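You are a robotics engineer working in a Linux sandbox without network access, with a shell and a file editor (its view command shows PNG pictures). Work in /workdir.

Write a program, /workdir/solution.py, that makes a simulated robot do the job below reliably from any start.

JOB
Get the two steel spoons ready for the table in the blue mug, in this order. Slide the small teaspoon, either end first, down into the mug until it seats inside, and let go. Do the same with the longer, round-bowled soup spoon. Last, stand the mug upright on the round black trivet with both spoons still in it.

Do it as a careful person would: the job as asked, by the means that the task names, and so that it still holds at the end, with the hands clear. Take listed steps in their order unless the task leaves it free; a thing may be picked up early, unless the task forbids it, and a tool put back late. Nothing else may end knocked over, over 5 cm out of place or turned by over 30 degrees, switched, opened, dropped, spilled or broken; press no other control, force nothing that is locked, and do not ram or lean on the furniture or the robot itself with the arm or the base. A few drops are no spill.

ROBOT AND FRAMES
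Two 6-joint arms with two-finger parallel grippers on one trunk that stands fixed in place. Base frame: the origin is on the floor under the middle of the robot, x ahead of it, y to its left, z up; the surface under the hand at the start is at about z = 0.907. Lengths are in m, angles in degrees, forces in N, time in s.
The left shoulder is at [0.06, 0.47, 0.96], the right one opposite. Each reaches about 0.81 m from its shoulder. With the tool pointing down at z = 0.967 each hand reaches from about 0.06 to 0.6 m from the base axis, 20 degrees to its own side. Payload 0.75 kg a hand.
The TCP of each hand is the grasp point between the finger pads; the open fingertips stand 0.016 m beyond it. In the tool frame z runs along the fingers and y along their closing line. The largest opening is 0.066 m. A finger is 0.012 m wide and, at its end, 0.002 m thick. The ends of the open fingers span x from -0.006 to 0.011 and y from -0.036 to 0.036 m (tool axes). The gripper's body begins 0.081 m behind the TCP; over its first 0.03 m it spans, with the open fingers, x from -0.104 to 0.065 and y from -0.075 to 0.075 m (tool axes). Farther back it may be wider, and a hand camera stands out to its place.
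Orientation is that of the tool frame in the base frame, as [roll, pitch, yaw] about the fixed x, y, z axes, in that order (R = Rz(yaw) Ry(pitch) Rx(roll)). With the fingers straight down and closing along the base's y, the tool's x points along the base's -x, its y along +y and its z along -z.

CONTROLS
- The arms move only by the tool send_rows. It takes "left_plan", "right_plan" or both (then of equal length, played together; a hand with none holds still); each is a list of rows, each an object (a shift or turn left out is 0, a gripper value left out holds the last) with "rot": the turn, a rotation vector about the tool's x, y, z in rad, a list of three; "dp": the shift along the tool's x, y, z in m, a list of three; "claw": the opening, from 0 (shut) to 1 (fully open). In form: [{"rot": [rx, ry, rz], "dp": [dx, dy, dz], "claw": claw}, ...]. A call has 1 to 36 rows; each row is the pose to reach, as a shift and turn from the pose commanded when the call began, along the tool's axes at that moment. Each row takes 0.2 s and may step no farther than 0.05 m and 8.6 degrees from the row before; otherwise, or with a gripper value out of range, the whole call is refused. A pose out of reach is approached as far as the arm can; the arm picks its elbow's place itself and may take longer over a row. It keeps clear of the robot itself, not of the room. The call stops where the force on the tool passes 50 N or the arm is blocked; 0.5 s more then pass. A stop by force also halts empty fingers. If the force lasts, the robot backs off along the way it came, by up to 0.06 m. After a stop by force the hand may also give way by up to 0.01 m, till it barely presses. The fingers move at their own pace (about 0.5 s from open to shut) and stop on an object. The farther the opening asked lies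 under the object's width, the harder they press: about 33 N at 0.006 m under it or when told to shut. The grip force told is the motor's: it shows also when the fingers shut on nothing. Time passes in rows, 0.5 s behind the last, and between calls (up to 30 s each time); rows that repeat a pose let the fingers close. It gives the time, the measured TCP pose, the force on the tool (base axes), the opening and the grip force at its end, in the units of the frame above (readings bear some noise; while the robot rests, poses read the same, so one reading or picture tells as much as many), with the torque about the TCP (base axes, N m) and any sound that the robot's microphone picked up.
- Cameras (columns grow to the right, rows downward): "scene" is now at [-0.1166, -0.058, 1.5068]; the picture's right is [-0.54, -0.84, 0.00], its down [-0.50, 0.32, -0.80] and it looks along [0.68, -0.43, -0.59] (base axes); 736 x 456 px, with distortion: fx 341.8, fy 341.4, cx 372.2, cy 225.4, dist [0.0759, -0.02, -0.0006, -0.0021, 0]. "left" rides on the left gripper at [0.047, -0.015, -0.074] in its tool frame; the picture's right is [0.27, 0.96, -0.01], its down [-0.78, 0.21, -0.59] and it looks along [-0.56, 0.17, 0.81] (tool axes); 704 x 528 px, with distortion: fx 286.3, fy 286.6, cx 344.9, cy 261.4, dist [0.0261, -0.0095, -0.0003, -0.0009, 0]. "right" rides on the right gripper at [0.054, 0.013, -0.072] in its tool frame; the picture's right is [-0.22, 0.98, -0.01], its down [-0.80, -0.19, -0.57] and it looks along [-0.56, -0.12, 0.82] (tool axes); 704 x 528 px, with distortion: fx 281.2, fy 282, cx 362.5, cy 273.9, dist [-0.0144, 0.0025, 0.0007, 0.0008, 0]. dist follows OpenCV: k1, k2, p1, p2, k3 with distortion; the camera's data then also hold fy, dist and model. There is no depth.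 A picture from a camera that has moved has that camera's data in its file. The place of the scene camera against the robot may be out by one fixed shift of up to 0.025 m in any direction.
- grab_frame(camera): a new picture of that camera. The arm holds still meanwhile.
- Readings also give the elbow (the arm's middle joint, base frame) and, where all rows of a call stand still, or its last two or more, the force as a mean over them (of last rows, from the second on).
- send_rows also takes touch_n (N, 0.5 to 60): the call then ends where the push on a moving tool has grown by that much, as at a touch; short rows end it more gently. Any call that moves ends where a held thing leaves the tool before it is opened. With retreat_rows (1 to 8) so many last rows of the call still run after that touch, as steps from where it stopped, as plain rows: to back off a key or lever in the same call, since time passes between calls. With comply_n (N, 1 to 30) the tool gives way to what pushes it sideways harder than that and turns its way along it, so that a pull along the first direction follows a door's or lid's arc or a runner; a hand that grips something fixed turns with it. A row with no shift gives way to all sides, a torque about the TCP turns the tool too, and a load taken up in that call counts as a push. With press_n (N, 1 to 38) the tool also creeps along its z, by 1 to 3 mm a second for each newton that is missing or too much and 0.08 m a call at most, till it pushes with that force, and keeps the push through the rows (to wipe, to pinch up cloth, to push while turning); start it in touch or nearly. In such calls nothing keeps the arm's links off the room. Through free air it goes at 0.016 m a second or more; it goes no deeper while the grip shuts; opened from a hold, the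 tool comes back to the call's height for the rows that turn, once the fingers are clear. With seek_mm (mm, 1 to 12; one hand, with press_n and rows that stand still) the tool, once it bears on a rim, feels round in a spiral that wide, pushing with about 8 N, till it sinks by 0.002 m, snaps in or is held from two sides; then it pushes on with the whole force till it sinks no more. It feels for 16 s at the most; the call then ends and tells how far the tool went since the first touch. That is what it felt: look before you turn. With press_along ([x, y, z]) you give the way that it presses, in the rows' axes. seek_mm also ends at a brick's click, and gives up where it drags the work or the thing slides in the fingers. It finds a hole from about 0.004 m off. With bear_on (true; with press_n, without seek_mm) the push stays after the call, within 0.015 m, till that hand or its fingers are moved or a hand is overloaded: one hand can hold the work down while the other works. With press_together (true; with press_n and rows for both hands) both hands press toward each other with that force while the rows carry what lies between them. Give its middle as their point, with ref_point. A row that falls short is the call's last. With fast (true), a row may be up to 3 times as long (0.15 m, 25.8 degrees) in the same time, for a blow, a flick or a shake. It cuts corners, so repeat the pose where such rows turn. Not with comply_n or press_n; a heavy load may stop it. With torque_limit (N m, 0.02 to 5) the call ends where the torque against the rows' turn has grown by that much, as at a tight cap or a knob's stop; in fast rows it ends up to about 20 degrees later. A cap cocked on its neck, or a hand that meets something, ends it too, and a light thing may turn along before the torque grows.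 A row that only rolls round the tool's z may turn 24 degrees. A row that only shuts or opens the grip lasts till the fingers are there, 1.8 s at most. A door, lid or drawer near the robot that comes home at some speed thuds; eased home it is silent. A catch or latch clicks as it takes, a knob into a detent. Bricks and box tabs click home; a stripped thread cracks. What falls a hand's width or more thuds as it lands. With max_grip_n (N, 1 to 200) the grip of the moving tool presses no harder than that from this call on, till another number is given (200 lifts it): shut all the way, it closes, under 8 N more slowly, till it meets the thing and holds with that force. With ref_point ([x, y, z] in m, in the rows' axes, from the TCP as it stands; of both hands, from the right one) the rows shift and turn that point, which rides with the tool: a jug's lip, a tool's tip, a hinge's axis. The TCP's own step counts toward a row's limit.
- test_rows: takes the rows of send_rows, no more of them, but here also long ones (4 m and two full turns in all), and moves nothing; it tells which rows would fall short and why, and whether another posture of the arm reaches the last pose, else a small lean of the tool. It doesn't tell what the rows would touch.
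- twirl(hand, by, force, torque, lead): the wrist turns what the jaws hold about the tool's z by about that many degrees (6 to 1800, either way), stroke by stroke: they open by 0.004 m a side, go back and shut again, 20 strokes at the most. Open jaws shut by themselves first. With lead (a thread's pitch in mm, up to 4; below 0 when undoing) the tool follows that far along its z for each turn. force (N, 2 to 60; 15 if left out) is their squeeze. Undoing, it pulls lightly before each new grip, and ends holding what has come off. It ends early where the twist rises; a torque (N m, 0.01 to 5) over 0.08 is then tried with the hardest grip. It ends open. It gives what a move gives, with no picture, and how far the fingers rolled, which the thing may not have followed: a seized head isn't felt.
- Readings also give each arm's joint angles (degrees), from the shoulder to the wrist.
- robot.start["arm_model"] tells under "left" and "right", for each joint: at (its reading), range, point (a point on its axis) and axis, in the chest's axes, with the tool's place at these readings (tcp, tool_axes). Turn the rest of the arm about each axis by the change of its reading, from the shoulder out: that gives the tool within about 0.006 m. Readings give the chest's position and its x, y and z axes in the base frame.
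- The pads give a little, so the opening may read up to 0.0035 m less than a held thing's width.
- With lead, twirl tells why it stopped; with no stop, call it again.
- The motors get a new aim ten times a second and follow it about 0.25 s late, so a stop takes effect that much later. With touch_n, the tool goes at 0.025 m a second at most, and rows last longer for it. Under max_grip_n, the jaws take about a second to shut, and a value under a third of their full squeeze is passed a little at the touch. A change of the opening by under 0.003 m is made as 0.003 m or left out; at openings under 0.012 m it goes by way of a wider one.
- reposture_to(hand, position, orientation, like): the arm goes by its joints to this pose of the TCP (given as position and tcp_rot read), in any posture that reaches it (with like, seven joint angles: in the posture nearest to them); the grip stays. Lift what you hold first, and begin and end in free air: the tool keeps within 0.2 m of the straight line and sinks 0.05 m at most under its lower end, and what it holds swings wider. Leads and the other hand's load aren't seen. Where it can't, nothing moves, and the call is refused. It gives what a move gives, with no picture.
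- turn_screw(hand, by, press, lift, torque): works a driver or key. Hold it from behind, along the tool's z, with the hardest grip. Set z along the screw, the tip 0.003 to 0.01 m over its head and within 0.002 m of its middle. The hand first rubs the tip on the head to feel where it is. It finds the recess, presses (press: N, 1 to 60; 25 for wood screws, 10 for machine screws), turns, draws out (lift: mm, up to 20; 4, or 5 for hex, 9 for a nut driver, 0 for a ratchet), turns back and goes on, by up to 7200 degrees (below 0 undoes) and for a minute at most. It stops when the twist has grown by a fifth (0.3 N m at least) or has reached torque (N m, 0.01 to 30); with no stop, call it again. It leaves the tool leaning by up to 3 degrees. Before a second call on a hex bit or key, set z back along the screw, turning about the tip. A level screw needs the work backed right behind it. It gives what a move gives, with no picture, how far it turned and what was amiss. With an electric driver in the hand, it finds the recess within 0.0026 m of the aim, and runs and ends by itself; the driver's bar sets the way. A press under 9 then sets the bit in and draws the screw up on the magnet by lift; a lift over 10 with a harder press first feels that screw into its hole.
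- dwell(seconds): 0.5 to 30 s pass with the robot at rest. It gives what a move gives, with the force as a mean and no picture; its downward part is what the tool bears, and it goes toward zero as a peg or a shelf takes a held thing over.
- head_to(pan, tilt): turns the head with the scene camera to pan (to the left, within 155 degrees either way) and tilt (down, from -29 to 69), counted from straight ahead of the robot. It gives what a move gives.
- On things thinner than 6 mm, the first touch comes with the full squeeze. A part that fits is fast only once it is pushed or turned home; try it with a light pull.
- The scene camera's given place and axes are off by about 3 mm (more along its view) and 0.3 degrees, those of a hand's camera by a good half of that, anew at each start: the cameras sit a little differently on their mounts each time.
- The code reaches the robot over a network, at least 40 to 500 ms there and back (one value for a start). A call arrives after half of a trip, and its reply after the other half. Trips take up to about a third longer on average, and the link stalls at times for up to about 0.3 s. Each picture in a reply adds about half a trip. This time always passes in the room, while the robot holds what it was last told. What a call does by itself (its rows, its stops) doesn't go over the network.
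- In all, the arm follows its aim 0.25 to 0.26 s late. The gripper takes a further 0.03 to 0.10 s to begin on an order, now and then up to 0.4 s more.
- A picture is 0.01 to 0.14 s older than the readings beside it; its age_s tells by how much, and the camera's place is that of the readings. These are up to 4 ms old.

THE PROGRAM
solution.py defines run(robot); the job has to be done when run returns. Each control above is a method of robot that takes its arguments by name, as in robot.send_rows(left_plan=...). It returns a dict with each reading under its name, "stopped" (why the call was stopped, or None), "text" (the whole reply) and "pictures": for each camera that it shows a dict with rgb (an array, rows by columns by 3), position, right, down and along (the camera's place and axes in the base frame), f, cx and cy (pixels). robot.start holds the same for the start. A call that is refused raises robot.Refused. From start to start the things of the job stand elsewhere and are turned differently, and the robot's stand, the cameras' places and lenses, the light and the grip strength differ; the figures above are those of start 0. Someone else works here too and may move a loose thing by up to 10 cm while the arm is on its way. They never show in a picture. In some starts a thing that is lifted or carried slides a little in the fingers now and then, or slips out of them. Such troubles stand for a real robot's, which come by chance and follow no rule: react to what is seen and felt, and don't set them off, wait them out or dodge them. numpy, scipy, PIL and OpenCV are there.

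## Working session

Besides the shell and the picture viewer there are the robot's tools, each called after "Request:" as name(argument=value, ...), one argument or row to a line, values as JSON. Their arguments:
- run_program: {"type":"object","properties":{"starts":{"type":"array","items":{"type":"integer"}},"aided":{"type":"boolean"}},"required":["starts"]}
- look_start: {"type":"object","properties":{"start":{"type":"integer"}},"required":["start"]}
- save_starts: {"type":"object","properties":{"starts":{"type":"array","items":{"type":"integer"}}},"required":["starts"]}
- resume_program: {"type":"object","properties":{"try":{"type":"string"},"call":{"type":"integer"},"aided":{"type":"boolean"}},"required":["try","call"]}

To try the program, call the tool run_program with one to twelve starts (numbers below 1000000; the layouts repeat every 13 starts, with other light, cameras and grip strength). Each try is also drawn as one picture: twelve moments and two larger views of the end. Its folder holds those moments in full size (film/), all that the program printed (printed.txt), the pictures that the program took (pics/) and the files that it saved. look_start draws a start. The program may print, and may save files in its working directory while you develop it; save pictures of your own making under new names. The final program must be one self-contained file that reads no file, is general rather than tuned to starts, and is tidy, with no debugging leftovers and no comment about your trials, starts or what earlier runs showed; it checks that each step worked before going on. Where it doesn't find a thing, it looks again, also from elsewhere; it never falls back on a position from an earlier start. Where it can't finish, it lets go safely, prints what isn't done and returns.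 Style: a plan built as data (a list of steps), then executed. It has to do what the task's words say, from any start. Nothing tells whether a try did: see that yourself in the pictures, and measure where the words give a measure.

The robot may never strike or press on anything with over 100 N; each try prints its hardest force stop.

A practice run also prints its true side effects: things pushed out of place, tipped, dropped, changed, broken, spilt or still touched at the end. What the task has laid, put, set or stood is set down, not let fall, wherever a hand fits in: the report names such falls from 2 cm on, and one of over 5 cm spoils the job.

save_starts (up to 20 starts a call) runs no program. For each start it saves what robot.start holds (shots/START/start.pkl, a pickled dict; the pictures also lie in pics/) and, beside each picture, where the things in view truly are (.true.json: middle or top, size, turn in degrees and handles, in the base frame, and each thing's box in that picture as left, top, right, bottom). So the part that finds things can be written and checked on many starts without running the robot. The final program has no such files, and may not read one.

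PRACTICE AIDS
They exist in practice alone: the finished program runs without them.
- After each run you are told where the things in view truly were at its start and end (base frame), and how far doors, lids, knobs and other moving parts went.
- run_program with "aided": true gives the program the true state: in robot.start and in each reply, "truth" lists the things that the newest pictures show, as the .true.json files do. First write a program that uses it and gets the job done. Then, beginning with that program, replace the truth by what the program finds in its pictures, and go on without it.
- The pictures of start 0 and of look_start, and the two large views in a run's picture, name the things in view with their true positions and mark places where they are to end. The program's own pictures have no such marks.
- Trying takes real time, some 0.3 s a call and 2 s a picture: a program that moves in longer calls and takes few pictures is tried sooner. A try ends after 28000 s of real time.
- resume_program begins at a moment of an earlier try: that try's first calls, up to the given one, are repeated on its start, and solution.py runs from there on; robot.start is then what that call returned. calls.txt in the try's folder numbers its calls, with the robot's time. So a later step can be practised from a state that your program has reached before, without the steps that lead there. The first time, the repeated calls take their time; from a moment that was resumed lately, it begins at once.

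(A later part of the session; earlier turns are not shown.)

```bash
cd /workdir; cat src/70_job.py
```

```text
# ---------------------------------------------------------------------------------------------- doing the steps

ROUGH_LEVEL = 0.907

# Poses to look from: the arm's swing, the wrist's reach and height, and the tool's turn aside and roll, in degrees.
LOOKOUTS = [(-35, 0.22, 0.47, 20, 0), (-35, 0.28, 0.45, 0, 70), (0, 0.12, 0.5, -25, 20), (35, 0.2, 0.48, 0, 70),
            (35, 0.28, 0.45, -20, 0), (30, 0.2, 0.47, 0, -70), (0, 0.3, 0.46, 25, -10), (-25, 0.18, 0.48, 0, -70)]


class Job:
    def __init__(self, robot):
        self.link = Link(robot)
        self.arms = {hand: Arm(self.link, hand) for hand in SIDE}
        self.cameras = {hand: HandCamera(arm) for hand, arm in self.arms.items()}
        self.head_shift = np.zeros(3)
        self.scene = Scene(ROUGH_LEVEL)
        self.surveyed = False

    # ------------------------------------------------------------------ looking

    def head_view(self):
        view = View(self.link.call("grab_frame", camera="scene")["pictures"]["scene"])
        view.place += self.head_shift
        return view

    def rest_joints(self, hand):
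        """Out of the way, with the camera on the mug."""
        target = self.scene.mug.mouth if self.scene.mug else np.array([0.5, 0.0, self.scene.level])
        return looking(hand, -15 * DEG * SIDE[hand], 0.15, 0.47, target)

    def face_mug(self, like):
        """Turn the head till the mug shows, and then toward the mug."""
        for pan in (0, -30, 30):
            self.link.call("head_to", pan=pan, tilt=42)
            view = self.head_view()
            mug = find_mug(view, like)
            if mug:
                self.link.call("head_to", pan=float(bearing(mug.foot - view.place - [0, 0.05, 0]) / DEG), tilt=42)
                return mug
        raise Trouble("the blue mug is not to be seen")

    def look_around(self, hand, target):
        arm, views, mirror = self.arms[hand], [], -SIDE[hand] * DEG
        poses = [looking(hand, bearing(target - shoulder(hand)) + swing * mirror, reach, height, target, aside * mirror, roll * mirror)
                 for swing, reach, height, aside, roll in LOOKOUTS]
        for joints in poses + [self.rest_joints(hand)]:
            arm.follow(np.linspace(arm.joints, joints, 40), 0.2)
            self.link.call("dwell", seconds=0.5)
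            views.append(self.cameras[hand].look())
        return views

    def survey(self):
        """Calibrate both arms by their cameras, and find the counter and everything on it."""
        scene = self.scene
        for hand, arm in self.arms.items():
            arm.follow(np.linspace(arm.joints, self.rest_joints(hand), 40), 0.2)
        mug = self.face_mug(Mug(scene.level * UP))
        views = []
        for hand, camera in self.cameras.items():
            own = self.look_around(hand, np.array([0.68, mug.foot[1] - 0.1, scene.level + 0.02]))
            camera.calibrate(own)
            views += own
        head = self.head_view()
        mug = find_mug(head, mug) or mug
        sightings = [(view, sighted_mug(view, mug, 0.06, 0.008)) for view in views]
        sightings = [(view, seen) for view, seen in sightings if seen]
        if len(sightings) < 4:
            raise Trouble("the hands' cameras hardly show the mug")
        mug.foot = np.median([seen.foot for _, seen in sightings], axis=0)
        mug = fit_mug([view for view, seen in sightings if length(seen.foot - mug.foot) < 0.03], mug, 0.012, 0.008, 0.004)
        by_head = mug and sighted_mug(head, mug, 0.06)
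        if not by_head:
            raise Trouble("the cameras disagree about the mug")
        self.head_shift += mug.foot - by_head.foot
        head.place += mug.foot - by_head.foot
        views.append(head)
        scene.mug, scene.level = mug, mug.foot[2]
        self.note_handle(views)
        trivets = [trivet for trivet in (find_trivet(view, scene.level) for view in views[1::2] + [head]) if trivet]
        if not trivets:
            raise Trouble("the trivet is not to be seen")
        scene.trivet = Trivet(np.median([trivet.top for trivet in trivets], axis=0), np.median([trivet.radius for trivet in trivets]))
        scene.lying = find_spoons(views, scene.level)
        movable = [(mug.foot, 0.1), (scene.trivet.top, scene.trivet.radius + 0.025)]
        scene.counter = Counter(views, scene.level, movable + [(spoon.middle, spoon.length / 2 + 0.02) for spoon in scene.lying.values()])
        self.surveyed = True
        note('survey', scene.mug, scene.trivet, scene.lying.values(), self.head_shift, [a.offsets / DEG for a in self.arms.values()])  #DEV
        keep('survey', self)  #DEV

    def note_handle(self, views):
        mug = self.scene.mug
        sightings = [(view, sighted_mug(view, mug, 0.03)) for view in views]
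        mug.handle = 5 * DEG * np.argmax(sum(find_handle(view, seen) for view, seen in sightings if seen))

    def observe(self):
        """With both arms at rest, see where everything is now."""
        scene = self.scene
        views = [self.head_view()] + [camera.look() for camera in self.cameras.values()]
        self.sightings = {camera: sighted_mug(view, scene.mug, 0.45) for camera, view in zip(['scene', *SIDE], views)}
        mug = next(filter(None, self.sightings.values()), None)
        if not mug:
            raise Trouble("the mug is not to be seen standing")
        scene.mug = mug
        self.note_handle(views)
        scene.lying = find_spoons(views, scene.level)
        note('observe', scene.mug, scene.lying.values())  #DEV
        keep('observe', self, self.sightings)  #DEV

    # ------------------------------------------------------------------ moving

    def travel(self, hand, goal, balls=OPEN_JAW_BALLS, extra_cost=lambda joints: 0, speed=0.15):
        arm = self.arms[hand]
        arm.follow(route(arm.joints, goal, lambda joints: self.scene.cost(hand, joints, balls) + extra_cost(joints)), speed)

    def rest(self, hand):
        if abs(self.arms[hand].joints - self.rest_joints(hand)).max() > 5 * DEG:
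            self.travel(hand, self.rest_joints(hand), speed=0.2)
        if self.arms[hand].opening < FULL_OPENING - 0.003:
            self.arms[hand].set_jaws(FULL_OPENING)

    def check_hold(self, hand, name):
        if self.arms[hand].opening < 0.0012:
            raise Trouble(f"the {name} is not in the fingers")

    # ------------------------------------------------------------------ the spoons

    def pick_up(self, spoon, grip):
        """Take a lying spoon. Returns it as last seen, and the grip as it came out."""
        scene, arm, name = self.scene, self.arms[grip.hand], spoon.kind.name

        def seen_again():
            seen = refit_spoon(self.cameras[grip.hand].look(), spoon)
            note('refit', seen)  #DEV
            if seen.likeness < 0.3:
                raise Trouble(f"the {name} is no longer where it was")
            scene.lying[spoon.kind] = seen
            return seen

        place, rot = grip.on_counter(spoon)
        self.travel(grip.hand, backward(grip.hand, hover_over(place, rot, 0.09), rot))
        for height in (0.04, 0.012):
            spoon = seen_again()
            place, rot = grip.on_counter(spoon)
            if height < 0.02:
                arm.set_jaws(0.036)
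            arm.settle(hover_over(place, rot, height) if height > 0.02 else place + height * UP, rot, 0.004)
        if not arm.sink(0.026) or abs(arm.pose[0][2] - place[2]) > 0.012:
            raise Trouble(f"the fingers did not find the counter beside the {name}")
        scene.set_level(scene.level + arm.pose[0][2] - place[2])
        note('level', scene.level)  #DEV
        spoon = seen_again()
        arm.set_jaws(0)
        self.check_hold(grip.hand, name)
        ahead = (arm.pose[0] - grip.on_counter(spoon)[0]) @ heading(spoon.yaw)
        del scene.lying[spoon.kind]
        arm.settle(hover_over(*arm.pose, 0.05), rot, 0.01)
        self.check_hold(grip.hand, name)
        return spoon, replace(grip, back=grip.back - ahead, skew=0.0)

    def carry_spoon(self, spoon, grip, place, rot):
        """Carry the held spoon to a pose of the tool, low and over the counter."""
        backs = np.linspace(0.1, 0.95, 5)
        centres = (spoon.length * np.column_stack([-backs, 0 * backs, spoon.kind.rise(backs)]) - grip.offset(spoon)) @ grip.axes
        balls = np.column_stack([centres, [0.022, 0.016, 0.012, 0.012, 0.012]])

        def exposure(joints):
            middle = carried(*forward(grip.hand, joints), centres[1:2])[..., 0, :]
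            return ((middle[..., 2] - self.scene.level) / 0.2)**2 + 0.3 * np.minimum(
                pinch(middle[..., 0] - self.scene.counter.front, 0.09, 0.0), 5)

        self.travel(grip.hand, backward(grip.hand, place, rot), balls, exposure, 0.12)
        self.check_hold(grip.hand, spoon.kind.name)

    def lay_down(self, spoon, grip):
        arm = self.arms[grip.hand]
        laid = choose_lay_down(self.scene, spoon, grip)
        place, rot = grip.on_counter(laid)
        self.carry_spoon(spoon, grip, place + 0.04 * UP, rot)
        arm.settle(place + 0.012 * UP, rot, 0.004)
        arm.sink(0.022)
        arm.set_jaws(0.036)
        self.scene.lying[spoon.kind] = laid
        arm.settle(hover_over(place, rot, 0.07), rot, 0.01)

    def put_in(self, kind):
        scene = self.scene
        if kind not in scene.lying:
            raise Trouble(f"the {kind.name} is not to be seen")
        cost, grip = choose_spoon_grip(scene, scene.lying[kind])
        note('grip', cost, grip)  #DEV
        if cost > 5:
            cost, grip = choose_fetching_grip(scene, scene.lying[kind])
            note('fetch', cost, grip)  #DEV
            if cost > 2 * TOO_COSTLY:
                raise Trouble(f"the {kind.name} is out of reach")
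            self.lay_down(*self.pick_up(scene.lying[kind], grip))
            cost, grip = choose_spoon_grip(scene, scene.lying[kind])
            note('grip', cost, grip)  #DEV
            for hand in set(SIDE) - {grip.hand}:
                self.rest(hand)
        self.insert(*self.pick_up(scene.lying[kind], grip))

    def insert(self, spoon, grip):
        scene, arm = self.scene, self.arms[grip.hand]
        for _ in range(3):
            cost, lean, slant = choose_insertion(scene, spoon, grip)
            note('insertion', cost, lean / DEG, slant / DEG)  #DEV
            (short, _, _), rot = grip.at_mug(spoon, scene.mug, lean, slant)
            self.carry_spoon(spoon, grip, short, rot)
            keep('short', self, spoon, grip, lean, slant)  #DEV
            if self.watch_mug(grip.hand) < 0.02:
                break
        (_, over, seated), rot = grip.at_mug(spoon, scene.mug, lean, slant)
        arm.settle(over, rot, 0.003)
        self.check_hold(grip.hand, spoon.kind.name)
        keep('over', self, spoon, grip, lean, slant); self.head_view(); [c.look() for h, c in self.cameras.items()]  #DEV
        arm.slide(seated + 0.012 * UP, rot, 0.05)
        felt = arm.sink(0.024)
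        note('seated', felt, arm.pose[0] - seated)  #DEV
        keep('seated', self, spoon, grip, lean, slant)  #DEV
        arm.set_jaws(0.026)
        scene.standing[spoon.kind] = lean
        arm.settle(arm.pose[0] - 0.06 * rot[:, 2] + 0.035 * UP, rot, 0.01)

    # ------------------------------------------------------------------ the mug

    def watch_mug(self, busy_hand):
        """Follow the mug by the cameras that have stood still since it was observed, and tell how far it has gone."""
        idle_hand, = set(SIDE) - {busy_hand}
        shifts = []
        for camera, view in (("scene", self.head_view()), (idle_hand, self.cameras[idle_hand].look())):
            before = self.sightings[camera]
            seen = before and sighted_mug(view, before, 0.13)
            if seen:
                shifts.append(seen.foot - before.foot)
        note('watch', shifts)  #DEV
        shift = min(shifts, key=length, default=np.zeros(3))
        if length(shift) > 0.004:
            self.scene.mug = replace(self.scene.mug, foot=self.scene.mug.foot + shift)
            self.sightings = {camera: seen and replace(seen, foot=seen.foot + shift) for camera, seen in self.sightings.items()}
        return length(shift)

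    def follow_mug(self, hand):
        """Look at the mug, by the hand's camera if that shows it, and tell how far it is from where it was thought."""
        known = self.scene.mug
        seen = sighted_mug(self.cameras[hand].look(), known, 0.13)
        note('follow', seen)  #DEV
        seen = seen or sighted_mug(self.head_view(), known, 0.13)
        if not seen:
            raise Trouble("the mug is no longer to be seen")
        self.scene.mug = seen
        return length(seen.foot - known.foot)

    def move_mug(self, hand, feet, extra_costs):
        scene, arm = self.scene, self.arms[hand]
        cost, grip = choose_mug_grip(scene, hand, feet, extra_costs)
        note('mug grip', cost, grip)  #DEV
        if cost > 2 * TOO_COSTLY:
            raise Trouble("the mug cannot be taken where it stands")
        place, rot = grip.pose(scene.mug, scene.mug.mouth)
        self.travel(hand, backward(hand, hover_over(place, rot, 0.09), rot))
        for height in (0.035, 0.0):
            if self.follow_mug(hand) > 0.025:
                raise Trouble("the mug is no longer where it was")
            place, rot = grip.pose(scene.mug, scene.mug.mouth)
            if not height:
                arm.set_jaws(0.028)
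                arm.settle(hover_over(place, rot, 0.03), rot, 0.003)
            arm.settle(hover_over(place, rot, height), rot, 0.003, tries=2)
        keep('rim', self, grip); self.cameras[hand].look()  #DEV
        if length(arm.pose[0] - place) > 0.008:
            raise Trouble("the fingers did not get down over the mug's rim")
        unloaded = arm.lead
        arm.set_jaws(0)
        self.check_hold(hand, "mug")
        mug = scene.mug
        _, foot, swing = choose_set_down(scene, grip, feet, extra_costs)
        height = max(foot[2], scene.level + 0.012) + mug.height + 0.02
        arm.settle(*grip.pose(mug, at_height(mug.mouth, height)), 0.005, 0.05)
        self.check_hold(hand, "mug")
        keep('lifted', self, grip); self.head_view(); [c.look() for h, c in self.cameras.items()]  #DEV
        share = np.linspace(0, 1, 21)
        way = backward(hand, *grip.pose(mug, at_height(mug.foot, height) + share[:, None] * (foot - mug.foot) * [1, 1, 0], share * swing))
        arm.follow(way + (1 - share[:, None]) * (arm.joints - way[0]), 0.08)
        arm.settle(*grip.pose(mug, at_height(foot, height), swing), 0.004, 0.05)
        self.check_hold(hand, "mug")
        keep('above', self, grip); self.head_view(); [c.look() for h, c in self.cameras.items()]  #DEV
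        place, rot = grip.pose(mug, foot + mug.height * UP, swing)
        heights = []
        while len(heights) < 4 or heights[-4] - heights[-1] > 0.004 or (arm.lead > unloaded + 0.004 and len(heights) < 20):
            arm.slide(at_height((place + arm.pose[0]) / 2, arm.pose[0][2] - 0.004), rot)
            heights.append(arm.pose[0][2])
        note('down', np.array(heights) - place[2], arm.lead - unloaded)  #DEV
        keep('down', self, grip)  #DEV
        arm.set_jaws(0.028)
        scene.mug = replace(mug, foot=foot, handle=mug.handle + swing)
        scene.standing = {kind: lean + swing for kind, lean in scene.standing.items()}
        arm.settle(hover_over(place, rot, 0.03), rot, 0.006)
        arm.settle(hover_over(place, rot, 0.1), rot, 0.01)

    def carrying_hand(self):
        return min(SIDE, key=lambda hand: length(shoulder(hand) - self.scene.trivet.top))

    def mug_is_handy(self):
        scene, hand = self.scene, self.carrying_hand()
        cost, grip = choose_mug_grip(scene, hand, *trivet_places(scene, hand))
        scene.kept_free = grip.azimuth + grip.side * 110 * DEG
        note('handy', cost, grip)  #DEV
        return length((scene.mug.foot - shoulder(hand))[:2]) < 0.69

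    def bring_mug_near(self):
        hand = min(SIDE, key=lambda hand: length(shoulder(hand) - self.scene.mug.foot))
        self.move_mug(hand, *handy_places(self.scene))

    def stand_on_trivet(self):
        hand = self.carrying_hand()
        self.move_mug(hand, *trivet_places(self.scene, hand))


def run(robot):
    job = Job(robot)
    job.survey()
    for h in SIDE: job.rest(h)
    job.observe()
    def attempt(f, *a):
        for _ in range(3):
            try:
                f(*a); ok = True
            except Trouble as t:
                print(f.__name__, t); note('TROUBLE', t); ok = False
                for arm in job.arms.values():
                    if 0.002 < arm.opening < 0.015: return
                    if arm.pose[0][2] < 1.1:
                        arm.settle(hover_over(*arm.pose, 0.07), arm.pose[1], 0.01)
            for h in SIDE: job.rest(h)
            job.observe()
            if ok: return
    if not job.mug_is_handy():
        attempt(job.bring_mug_near); job.mug_is_handy()
    attempt(job.put_in, TEASPOON); attempt(job.put_in, SOUP_SPOON); attempt(job.stand_on_trivet)
```

```bash
cd /workdir/dev; cat rec.py lib.py ev.py acc.py tr.py sk.py t_fit.py ed.py; ls ../runs | tail -30; free -m; df -h /workdir | tail -1
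```

```text
# ---- development recorder
import pickle as _pk, traceback as _tb, time as _time
_real_run = run
class _Rec:
    def __init__(s, robot):
        s._r = robot; s.start = robot.start; s.Refused = robot.Refused; s.log = []; s.truth = {}
        s._note('start', {}, robot.start)
    def _note(s, name, kw, r):
        d = {k: v for k, v in r.items() if k not in ('pictures', 'text')}
        d['pictures'] = {c: {k: v for k, v in p.items() if k != 'rgb'} for c, p in r.get('pictures', {}).items()}
        d['tail'] = r.get('text', '').split('head pan')[-1][22:]
        for t in r.get('truth') or []: s.truth[t['name']] = t
        if 'truth' in d: d['truth'] = [t for t in d['truth'] if t['name'] in ('mug', 'trivet', 'teaspoon', 'soup spoon')]
        where = '/'.join(f.name for f in _tb.extract_stack() if f.filename == _real_run.__code__.co_filename and f.name not in ('run', 'call', 'f', '_note', 'send'))
        s.log.append((name, kw, d, where))
    def __getattr__(s, name):
        def f(**kw):
            r = getattr(s._r, name)(**kw); s._note(name, kw, r); return r
        return f
_REC = None
_NOTES = []
def note(*a):
    import re
    t = ' '.join(str(x) for x in a)
    t = re.sub(r"SpoonKind\(name='(\w+)[^)]*\)", r'\1', t); t = re.sub(r'np\.(float64|int64|float32)|array|dict_values', '', t); t = re.sub(r'(\.\d{3})\d+', r'\1', t)
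    _NOTES.append((len(_REC.log), (t,)))
_KEPT = []
def _plain(o):
    import dataclasses, copy
    if dataclasses.is_dataclass(o): return {'_c': type(o).__name__, **{f.name: _plain(getattr(o, f.name)) for f in dataclasses.fields(o) if f.name != 'counter'}}
    if isinstance(o, dict): return {'_d': [(_plain(k), _plain(v)) for k, v in o.items()]}
    return copy.deepcopy(o)
def keep(tag, job, *more):
    _KEPT.append(dict(n=len(_REC.log) - 1, tag=tag, scene=_plain(job.scene), offsets={h: a.offsets.copy() for h, a in job.arms.items()}, shift=job.head_shift.copy(), more=[_plain(m) for m in more]))
def run(robot):
    global _REC
    np.set_printoptions(precision=4, suppress=True, linewidth=200)
    _REC = _Rec(robot)
    try:
        _real_run(_REC)
    finally:
        _pk.dump(_REC.log, open('log.pkl', 'wb'))
        _pk.dump(_KEPT, open('kept.pkl', 'wb'))
        with open('notes.txt', 'w') as f:
            for n, a in _NOTES: print(n - 1, *a, file=f)
import sys,glob,pickle,os,json,types
sys.path.insert(0,'/workdir/dev')
import numpy as np, cv2
from mont import mont
np.set_printoptions(precision=3,suppress=True,linewidth=200)
def load_src():
    m=types.ModuleType('sol'); sys.modules['sol']=m
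    src=''.join(open(f).read() for f in sorted(glob.glob('/workdir/src/*.py')))
    open('/tmp/sol_all.py','w').write(src)
    exec(compile(src,'/tmp/sol_all.py','exec'),m.__dict__); return m
S=load_src()
def load(run):
    """log entries (name,kw,reply,where,readings); pictures get 'file'"""
    L=pickle.load(open(run+'/log.pkl','rb')); files={c:sorted(glob.glob(f'{run}/pics/*_{c}.png'),key=lambda f:int(os.path.basename(f).split('_')[0])) for c in('left','right','scene')}
    out=[]; rd={}
    for name,kw,r,where in L:
        for c,p in r['pictures'].items(): p['file']=files[c].pop(0) if files[c] else None
        rd={**rd,**r}; out.append((name,kw,r,where,rd))
    return out
def pic(p): return {**p,'rgb':cv2.imread(p['file'])[...,::-1].copy()}
class FakeLink:
    def __init__(s,rd): s.readings=rd
def truth0(st):
    T={t['name']:t for t in json.load(open(f'/workdir/shots/{st%13}/pics/000_scene.true.json'))['things']}
    return T
def mugc(t):
    y=np.radians(t['yaw']); L,W,H=t['size']; c=np.array(t['centre'])-np.array([np.cos(y),np.sin(y),0])*(L-W)/2; c[2]=t['foot_top_z'][0]; return c
def startno(run): return int(run.rstrip('/').split('start')[-1].split('_')[0])
def unplain(o):
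    if isinstance(o,dict) and '_c' in o: return getattr(S,o['_c'])(**{k:unplain(v) for k,v in o.items() if k!='_c' and k in getattr(S,o['_c']).__dataclass_fields__}) if o['_c']!='SpoonKind' else {'teaspoon':S.TEASPOON,'soup spoon':S.SOUP_SPOON}[o['name']]
    if isinstance(o,dict) and '_d' in o: return {unplain(k):unplain(v) for k,v in o['_d']}
    return o
class Run:
    def __init__(s,run):
        s.dir=run if run.startswith('/') else '/workdir/runs/'+run; s.name=os.path.basename(s.dir); s.L=load(s.dir)
        s.K=pickle.load(open(s.dir+'/kept.pkl','rb'))
        for k in s.K: k['scene']=unplain(k['scene']); k['more']=[unplain(m) for m in k['more']]
        s.link=FakeLink(s.L[0][4]); s.link.robot=types.SimpleNamespace(start={'pictures':{c:pic(p) for c,p in s.L[0][2]['pictures'].items()}})
        s.arms={h:S.Arm(s.link,h) for h in S.SIDE}; s.cams={h:S.HandCamera(a) for h,a in s.arms.items()}
        if s.K:
            for h,a in s.arms.items(): a.offsets=s.K[0]['offsets'][h]
    def at(s,n): s.link.readings=s.L[n][4]; return s
    def truth(s,n,name,fresh=False):
        for m in range(n%len(s.L),-1,-1):
            for t in s.L[m][2].get('truth') or []:
                if t['name']==name: return t
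            if fresh: return None
    def cam(s,n): return next(iter(s.L[n][2]['pictures']),None)
    def view(s,n):
        s.at(n); c=s.cam(n); p=pic(s.L[n][2]['pictures'][c])
        if c!='scene': return s.cams[c].view_of(p)
        v=S.View(p)
        if s.K: v.place+=s.K[0]['shift']
        return v
    def tags(s,tag): return [k for k in s.K if k['tag']==tag]
    def after(s,n):
        out=[]
        while n+1<len(s.L) and s.L[n+1][0]=='grab_frame': n+=1; out.append(n)
        return out
def runs(*pats): return [Run(r) for p in pats for r in sorted(glob.glob('/workdir/runs/'+p+('' if 'start' in p else '_*')),key=startno) if os.path.exists(r+'/kept.pkl')]
def bgr(v): return (255*(v.rgb[...,::-1]/255)**0.75).astype(np.uint8).copy()
def crop(v,c,half,size=200,im=None,pts=()):
    u=v.pixels(np.array(c,float)); r=half/v.pixel_size(np.array(c,float)); k=2*r/size
    o=cv2.warpAffine(bgr(v) if im is None else im,np.array([[k,0,u[0]-r],[0,k,u[1]-r]]),(size,size),flags=cv2.WARP_INVERSE_MAP|cv2.INTER_CUBIC)
    for P,col in pts:
        for q in (v.pixels(np.array(P).reshape(-1,3))-(u-r))/k: cv2.circle(o,(int(round(q[0])),int(round(q[1]))),1,col,-1)
    return o
"""moves of things that the hand did not make, and slips in the hand"""
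from lib import *
def events(R):
    last={}; out=[]
    for n,(nm,kw,r,w,rd) in enumerate(R.L):
        R.at(n); poses={h:a.pose for h,a in R.arms.items()}
        for t in r.get('truth') or []:
            c=np.array(t['centre']); held=None
            for h,(p,rot) in poses.items():
                if 0.0012<rd[h+'_grip_width']<0.016 and np.linalg.norm(c-p)<0.1 and (('mug' in w.replace('watch_mug',''))==(t['name']=='mug')): held=h
            loc=(c-poses[held][0])@poses[held][1] if held else None
            if t['name'] in last:
                c0,h0,l0,t0,n0=last[t['name']]
                if held and h0==held:
                    if np.linalg.norm(loc-l0)>0.006 and np.linalg.norm(c-c0)>0.002: out.append(f"{n} {w.split('/')[-3:][0]}: {t['name']} slid {((loc-l0)*1000).round()} ")
                elif np.linalg.norm(c-c0)>0.009 and not (t['tilt']>40 and t0['tilt']>40 and 'mug' in w):
                    out.append(f"{n0}-{n} {'/'.join(w.split('/')[-3:-1])}: {t['name']} {'LEFT' if h0 else 'moved'} {((c-c0)*1000).round()} yaw {t0['yaw']:.0f}>{t['yaw']:.0f} tilt {t0['tilt']}>{t['tilt']}")
            last[t['name']]=(c,held,loc,t,n)
        if r.get('stopped'): out.append(f"{n} {'/'.join(w.split('/')[-3:-1])}: {r['stopped'][:70]}")
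    return out
if __name__=='__main__':
    for R in runs(*sys.argv[1:]):
        print(R.name); [print('   ',e) for e in events(R)]
from lib import *
mm=lambda v:str((np.array(v)*1000).round().astype(int).tolist()).replace(' ','')
def mugerr(m,t): return m.foot-mugc(t)
if __name__=='__main__':
  for R in runs(*sys.argv[1:]):
    k=R.K[0]; t=R.truth(k['n'],'mug'); sc=k['scene']; o=R.tags('observe')[0]
    line=f"{R.name[4:]:9s} mug{mm(mugerr(sc.mug,t))} h{np.degrees(S.wrapped(sc.mug.handle-np.radians(t['yaw']))):.0f} triv{mm((sc.trivet.top-R.truth(k['n'],'trivet')['centre'])[:2])} "+' '.join(c[0]+(mm(mugerr(m,t)[:2]) if m else '-') for c,m in o['more'][0].items())
    for n,(nm,kw,r,w,rd) in enumerate(R.L):
        for h in S.SIDE:
            if kw.get(h+'_plan',[{}])[0].get('claw')==0 and 'pick_up' in w:
                p,rot=R.at(n).arms[h].pose; t=min((R.truth(n,x) for x in('teaspoon','soup spoon')),key=lambda t:np.linalg.norm(p-t['centre']))
                y=np.radians(t['yaw']); d=p-t['centre']
                line+=f"\n      {n} {h[0]} {t['name'][:3]} lat{d@S.heading(y+np.pi/2)*1000:.0f} back{(t['size'][0]/2-d@S.heading(y))*1000:.0f}/{t['size'][0]*1000:.0f} z{(p[2]-R.truth(0,'mug')['foot_top_z'][0])*1000:.0f} dyaw{np.degrees(np.arcsin(rot[:,1]@S.heading(y))):.0f} tilt{R.truth(n-2,t['name'])['tilt']}>{t['tilt']}>{R.truth(n+1,t['name'])['tilt']} w{rd[h+'_grip_width']*1000:.1f} F{rd[h+'_grip_force']:.0f}"
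        for k in R.tags('over')+R.tags('seated'):
            if k['n']==n:
                sp,g,lean,sl=k['more']; t=R.truth(n,sp.kind.name); tm=R.truth(n,'mug'); p,rot=R.at(n).arms[g.hand].pose
                bel=p+rot@g.axes.T@(np.array([-sp.length/2,0,0.05*sp.length])-g.offset(sp))
                e=((np.array(t['centre'])-mugc(tm))-(bel-k['scene'].mug.foot))@S.turn('z',lean)
                line+=f" | {k['tag']} {mm(e)} low{(t['foot_top_z'][0]-tm['foot_top_z'][k['tag']=='over'])*1000:.0f}"+(f" bel{g.back*1000:.0f}/{sp.length*1000:.0f} t{np.degrees(g.tilt):.0f} tilt{t['tilt']}({90-np.degrees(sl):.0f}) w{rd[g.hand+'_grip_width']*1000:.1f}" if k['tag']=='over' else '')
    print(line)
from lib import *
def trace(R,a,b,name):
    for n in range(a,min(b,len(R.L))):
        nm,kw,r,w,rd=R.L[n]
        if nm!='send_rows': continue
        h='left' if 'left_plan' in kw else 'right'; R.at(n); p,rot=R.arms[h].pose; t=R.truth(n,name,True)
        print(n,w.split('/')[-3:][0][:10],len(kw[h+'_plan']),'%.0f'%rd['clock'],(p*1000).round().astype(int),'tilt%.1f'%np.degrees(np.arccos(-rot[2,2])),'w%.1f'%(rd[h+'_grip_width']*1000),t and ((np.array(t['centre'])*1000).round().astype(int).tolist(),round(t['foot_top_z'][0]*1000),t['yaw'],t.get('tilt')),r['stopped'] or '',r['tail'][:60].strip())
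if __name__=='__main__':
    trace(Run(sys.argv[1]),int(sys.argv[2]),int(sys.argv[3]),sys.argv[4])
from lib import *
for R in runs(*sys.argv[2:]):
    line=''
    for n,(nm,kw,r,w,rd) in enumerate(R.L):
        h='left' if 'left_plan' in kw else 'right'
        if ('sink' in w or w.endswith('move_mug/slide/follow')) and sys.argv[1] in w:
            if not line: line=f"{R.name[9:]} {n} r{np.linalg.norm((np.array(rd[h+'_position'])-S.shoulder(h))[:2]):.2f} F{R.L[n-1][4][h+'_contact_force'][2]:.0f}:"
            line+=f" {(R.L[n-1][4][h+'_position'][2]-rd[h+'_position'][2])*1000:.1f}/{rd[h+'_contact_force'][2]:.0f}"
        elif line: print(line); line=''
from lib import *
import time
rng=np.random.default_rng(1); rows=[]; neg=[]
for R in runs('012'):
    for n,(nm,kw,r,w,rd) in enumerate(R.L):
        if nm=='grab_frame' and 'seen_again' in w and rd[R.cam(n)+'_grip_width']>0.05:
            v=R.view(n); kind=min((S.TEASPOON,S.SOUP_SPOON),key=lambda k:np.linalg.norm(v.place-R.truth(n,k.name)['centre'])); t=R.truth(n,kind.name)
            y=np.radians(t['yaw']); L=t['size'][0]; z=R.K[0]['scene'].level; c=S.at_height(t['centre'],z); out=[]
            for k in range(3):
                y1=y+(k>0)*rng.normal()*0.06; c1=c+(k>0)*np.r_[rng.normal(size=2)*0.007,0]; t0=time.time()
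                s=S.fit_spoon(v,S.Spoon(kind,c1+L/2*S.heading(y1),y1,L)); out.append([*((s.middle-c)@S.turn('z',y))[:2]*1000,np.degrees(S.wrapped(s.yaw-y)),s.likeness])
            out=np.array(out); rows.append(out)
            if np.ptp(out[:,:3],axis=0).max()>3 or out[:,3].min()<0.3: print(R.name[9:],n,kind.name[:3],t['tilt'],out.round(2).tolist())
            neg.append(S.fit_spoon(v,S.Spoon(kind,c+L/2*S.heading(y)+0.045*S.heading(y+1.57),y,L)).likeness)
rows=np.array(rows); print(len(rows),np.median(rows[:,0],axis=0),rows[:,0].std(0),np.sort(neg)[-6:],time.time()-t0)
def edit(name,*pairs):
    p='/workdir/src/'+name; s=open(p).read()
    for a,b in zip(pairs[::2],pairs[1::2]):
        if isinstance(a,tuple):
            assert s.count(a[0])==1,(s.count(a[0]),a[0]); i=s.index(a[0]); j=s.index(a[1],i+1) if a[1] else len(s); s=s[:i]+b+s[j:]
        else:
            assert s.count(a)==1,(s.count(a),a); s=s.replace(a,b)
    open(p,'w').write(s)
007_start18
007_start8
009_start1
010_start10
010_start11
010_start12
010_start13
010_start16
010_start2
010_start4
010_start5
010_start6
010_start7
010_start8
010_start9
011_start10
011_start4
011_start7
012_start0
012_start1
012_start11
012_start12
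012_start2
012_start3
012_start4
012_start5
012_start6
012_start7
012_start8
012_start9
               total        used        free      shared  buff/cache   available
Mem:            3983         370        3131          13         704        3613
Swap:              0           0           0
/dev/vda        252G  2.5G   79G   4% /
```

```bash
cd /workdir/dev; cat learn.py t_flat.py t_plan.py t_cal.py
```

```text
from lib import *
import time
from scipy.optimize import least_squares
from scipy import ndimage
KN=np.array([0.0,0.12,0.3,0.55,0.8,1.0])
def outline(th):
    bl,bw,egg,r0,r1=th[:5]; rs=th[5:11]; ws=th[11:15]
    a=np.linspace(0.45,2*np.pi-0.45,28); b=bl/2*(1+np.cos(a))
    bowl=np.column_stack([-b,bw/2*np.sin(a)*(1+egg*np.cos(a)),r0+(r1-r0)*b/bl])
    u=np.linspace(0.04,0.95,16); hb=bl+(1-bl)*u; w=np.interp(u,[0,0.3,0.7,0.95],ws); r=np.interp(u,KN,rs)
    e=np.linspace(-1.1,1.1,5); end=np.column_stack([-(hb[-1]+(1-hb[-1])*np.cos(e)),w[-1]*np.sin(e),np.full(5,rs[-1])])
    return np.vstack([bowl,np.column_stack([-hb,-w,r]),end,np.column_stack([-hb,w,r])[::-1]])
def world(O,p,d):
    x,y,yaw,roll,dz=p
    P=(O+[0.5,0,-0.04])*d['scale']
    return P@(S.turn('z',yaw)@S.turn('x',roll)).T+[x,y,d['z']+dz+0.04*d['scale'][2]]
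def data(name):
    D=[]
    for R in runs('011','012'):
        for n,(nm,kw,r,w,rd) in enumerate(R.L):
            if nm!='grab_frame' or R.cam(n)=='scene' or not('seen_again' in w or 'look_around' in w): continue
            t=R.truth(n,name)
            if not t or t['tilt']>3: continue
            v=R.view(n); c=np.array(t['centre']); y=np.radians(t['yaw']); L=t['size'][0]
            dist=np.linalg.norm(c-v.place)
            if dist>(0.3 if 'seen' in w else 0.46) or not v.sees(c+np.outer([-0.55,0,0.55],S.heading(y))*L).all(): continue
            D.append(dict(g=np.log(S.blurred(v.grey,0.7)+8),v=v,t=t,z=t['foot_top_z'][0],p=np.array([c[0],c[1],y,0,0]),p0=np.array([c[0],c[1],y,0,0]),size=np.array(t['size']),n=f'{R.name[9:]} {n}',dist=dist)); v.rgb=v.rgb.astype(np.uint8); v.grey=None
    ratio=np.mean([d['size']/d['size'][0] for d in D],axis=0); print(name,len(D),ratio,np.std([d['size']/d['size'][0] for d in D],axis=0))
    for d in D: d['scale']=d['size']/ratio
    return D
def edges(O,d,reach):
    v=d['v']; px=v.pixels(world(O,d['p'],d)); nr=S.unit(np.roll(px,-1,0)-np.roll(px,1,0))[:,::-1]*[-1,1]
    span=max(reach*v.focal[0]/d['dist'],2); st=np.arange(-span,span+.1,.25); A=px[:,None]+st[:,None]*nr[:,None]
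    g=4*ndimage.gaussian_filter1d(S.sampled(d['g'],A),2,axis=1,order=1,mode='nearest'); g=np.maximum(-g,0.3*g)
    b=(g*(1-0.5*(st/span)**2)).argmax(1); i=np.arange(len(px))
    return A[i,b],nr,g[i,b]>0.03
def res(O,p,d): 
    e,nr,ok=d['e']; return np.r_[S.tempered(((d['v'].pixels(world(O,p,d))-e)*nr).sum(1)*ok/1.0),(p-d['p0'])/[0.006,0.006,0.1,0.1,0.003]]
if __name__=='__main__':
  ims=[];lab=[]
  for kind in (S.TEASPOON,S.SOUP_SPOON):
    D=data(kind.name)
    th=np.array([kind.bowl_length,kind.bowl_width,0,0.07,0.055,0.06,0.095,0.1,0.075,0.04,0.017,0.015,0.02,0.033,0.038])
    for d in D:
        sp=S.Spoon(kind,np.array([*d['p'][:2],d['z']])+d['size'][0]/2*S.heading(d['p'][2]),d['p'][2],d['size'][0]); d['v'].grey=d['v'].rgb.mean(2)
        sp=S.refit_spoon(d['v'],sp); d['v'].grey=None; d['p'][:2]=sp.middle[:2]; d['p'][2]=d['p'][2]+S.wrapped(sp.yaw-d['p'][2])
    for reach in (0.005,0.004,0.003,0.003,0.002,0.002,0.0015,0.0015):
        O=outline(th)
        for d in D:
            d['e']=edges(O,d,reach); d['p']=least_squares(lambda p:res(O,p,d),d['p'],x_scale=[1e-3,1e-3,.02,.1,1e-3],max_nfev=6).x
        for it in range(2):
            H=np.eye(15)*30;g=np.zeros(15); O=outline(th); Os=[outline(th+1e-5*e) for e in np.eye(15)]; back=[]
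            for d in D:
                r=res(O,d['p'],d); A=np.array([res(o,d['p'],d)-r for o in Os]).T/1e-5; B=np.array([res(O,d['p']+1e-6*e,d)-r for e in np.eye(5)]).T/1e-6
                Pi=np.linalg.pinv(B); Q=np.eye(len(r))-B@Pi; H+=A.T@Q@A; g+=A.T@Q@r; back.append((Pi,A,r))
            dt=-np.linalg.solve(H,g); th=th+dt
            for d,(Pi,A,r) in zip(D,back): d['p']=d['p']-Pi@(r+A@dt)
    print(th.round(3).tolist(),np.mean([np.mean(res(outline(th),d['p'],d)**2) for d in D]))
    E=np.array([[*((d['p']-d['p0'])[:2]@S.turn('z',d['p0'][2])[:2,:2]*1000),*np.degrees((d['p']-d['p0'])[2:4]),d['p'][4]*1000] for d in D]); near=np.array([d['dist']<0.3 for d in D])
    print(E[near].mean(0),E[near].std(0),E[~near].mean(0),E[~near].std(0))
    for d in [d for d in D if d['dist']<0.3][::3][:8]+[d for d in D if d['dist']>0.3][::7][:4]:
        ims.append(crop(d['v'],d['t']['centre'],0.6*d['size'][0],300,pts=[(world(outline(th),d['p'],d),(0,0,255))])); lab.append(d['n'])
  mont(ims,6,'m.png',300,lab)
from t_cal import *
def hide(v,m):
    cv2.fillConvexPoly(v.free,cv2.convexHull(v.pixels(S.mug_outline(S.replace(m,radius=m.radius+0.004),v)[0]).astype(np.int32)),0)
def sperr(s,t):
    y=np.radians(t['yaw']); e=(s.under(s.length/2)-t['centre'])[:2]
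    return np.linalg.norm(e)*1000,np.degrees(S.wrapped(s.yaw-y)),(s.length-t['size'][0])*1000
if __name__=='__main__':
  for run in RUNS:
    o=survey(run); T=truth0(startno(run)); z=T['mug']['foot_top_z'][0]; line=f'{startno(run):2d}'
    for v in (o['scene'][1],o['left'][-1],o['right'][-1]):
        t=time.time()
        m=S.find_mug(v,S.Mug(np.array([0,0,z])))
        m=m and S.fit_mug([v],m,1e-4,0.008)
        if m: hide(v,m)
        sp=S.find_spoons([v],z); tr=S.find_trivet(v,z); line+=' |'
        for k in (S.TEASPOON,S.SOUP_SPOON):
            line+=' %.2f(%3.0f %4.0f %3.0f)'%(sp[k].likeness,*sperr(sp[k],T[k.name])) if k in sp else ' '*19
        line+=' T%.2f(%3.0f %2.0f)'%(tr.likeness,np.linalg.norm((tr.top-T['trivet']['centre'])[:2])*1000,(tr.radius-T['trivet']['size'][0]/2)*1000) if tr else ' '*14
    print(line,round(time.time()-t,1))
from t_cal import *
def scene_of(run):
    T=truth0(startno(run)); z=T['mug']['foot_top_z'][0]
    mug=S.Mug(mugc(T['mug']),T['mug']['size'][1]/2,T['mug']['size'][2],np.radians(T['mug']['yaw']))
    tr=S.Trivet(S.at_height(T['trivet']['centre'],z+0.018),T['trivet']['size'][0]/2)
    ly={}
    for k in (S.TEASPOON,S.SOUP_SPOON):
        t=T[k.name]; y=np.radians(t['yaw']); ly[k]=S.Spoon(k,S.at_height(t['centre'],z)+t['size'][0]/2*S.heading(y),y,t['size'][0])
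    f=run+'/counter.pkl'
    if not os.path.exists(f):
        o=survey(run); pickle.dump(S.Counter(o['left']+o['right']+o['scene'][1:],z,[(mug.foot,0.1),(tr.top,0.115)]+[(s.middle,s.length/2+0.02) for s in ly.values()]),open(f,'wb'))
    return S.Scene(z,mug,tr,pickle.load(open(f,'rb')),ly)
d=lambda a:np.degrees(a).round().astype(int)
if __name__=='__main__':
  for run in RUNS:
    sc=scene_of(run); t=time.time(); line=f'{startno(run):2d}'
    for k in (S.TEASPOON,S.SOUP_SPOON):
        sp=sc.lying[k]; c,g=S.choose_spoon_grip(sc,sp); ci,lean,sl=S.choose_insertion(sc,sp,g)
        line+=f' | {c:5.1f} {g.hand[0]} t{d(g.tilt):3d} r{d(g.roll):3d} sk{d(g.skew):3d} ins {ci:4.1f} {d(lean):4d} {d(sl):2d}'; sc.standing[k]=lean
    c,g=S.choose_mug_grip(sc,'right',*S.trivet_places(sc,'right')); c2,foot,sw=S.choose_set_down(sc,g,*S.trivet_places(sc,'right'))
    print(line,f'| mug {c:5.1f} az{d(g.azimuth)} t{d(g.tilt)} s{g.side} down {c2:.1f} sw{d(sw)} {S.length(foot-sc.trivet.top):.3f}',round(time.time()-t,1))
from lib import *
import time
RUNS=sorted(glob.glob('/workdir/runs/009_*')+glob.glob('/workdir/runs/010_*'),key=lambda r:startno(r)%13)
def survey(run):
    L=load(run); out={}
    link=FakeLink(L[0][4]); link.robot=types.SimpleNamespace(start={'pictures':{c:pic(p) for c,p in L[0][2]['pictures'].items()}})
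    for h in('left','right'):
        link.readings=L[0][4]
        arm=S.Arm(link,h); cam=S.HandCamera(arm)
        V=[cam.view_of(pic(r['pictures'][h])) for n,k,r,w,rd in L if h in r['pictures']]
        f=f'{run}/cal_{h}.pkl'
        if os.path.exists(f) and __name__!='__main__':
            arm.offsets,P=pickle.load(open(f,'rb'))
            for v,(a,b) in zip(V,P): v.place,v.axes=a,b
        else:
            t=time.time(); cam.calibrate(V); pickle.dump((arm.offsets,[(v.place,v.axes) for v in V]),open(f,'wb'))
            print(startno(run),h,np.degrees(arm.offsets).round(1),round(time.time()-t,1),end='  ' if h=='left' else '\n')
        out[h]=V
    out['scene']=[S.View(pic(r['pictures']['scene'])) for n,k,r,w,rd in L if 'scene' in r['pictures']]
    return out
if __name__=='__main__':
    ims=[]
    for run in RUNS:
        o=survey(run); c=mugc(truth0(startno(run))['mug'])+[0,0,0.05]
        for h,k in(('left',1),('right',5),('scene',1)):
            v=o[h][k]; u=v.pixels(c); r=0.085/v.pixel_size(c)
            im=cv2.warpAffine(v.rgb[...,::-1]*(0.6+0.4*v.free[...,None]),np.array([[r/75,0,u[0]-r],[0,r/75,u[1]-r]]),(150,150),flags=cv2.WARP_INVERSE_MAP|cv2.INTER_CUBIC)
            ims.append(im.clip(0,255).astype(np.uint8))
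    mont(ims,9,'/workdir/dev/m.png')
```

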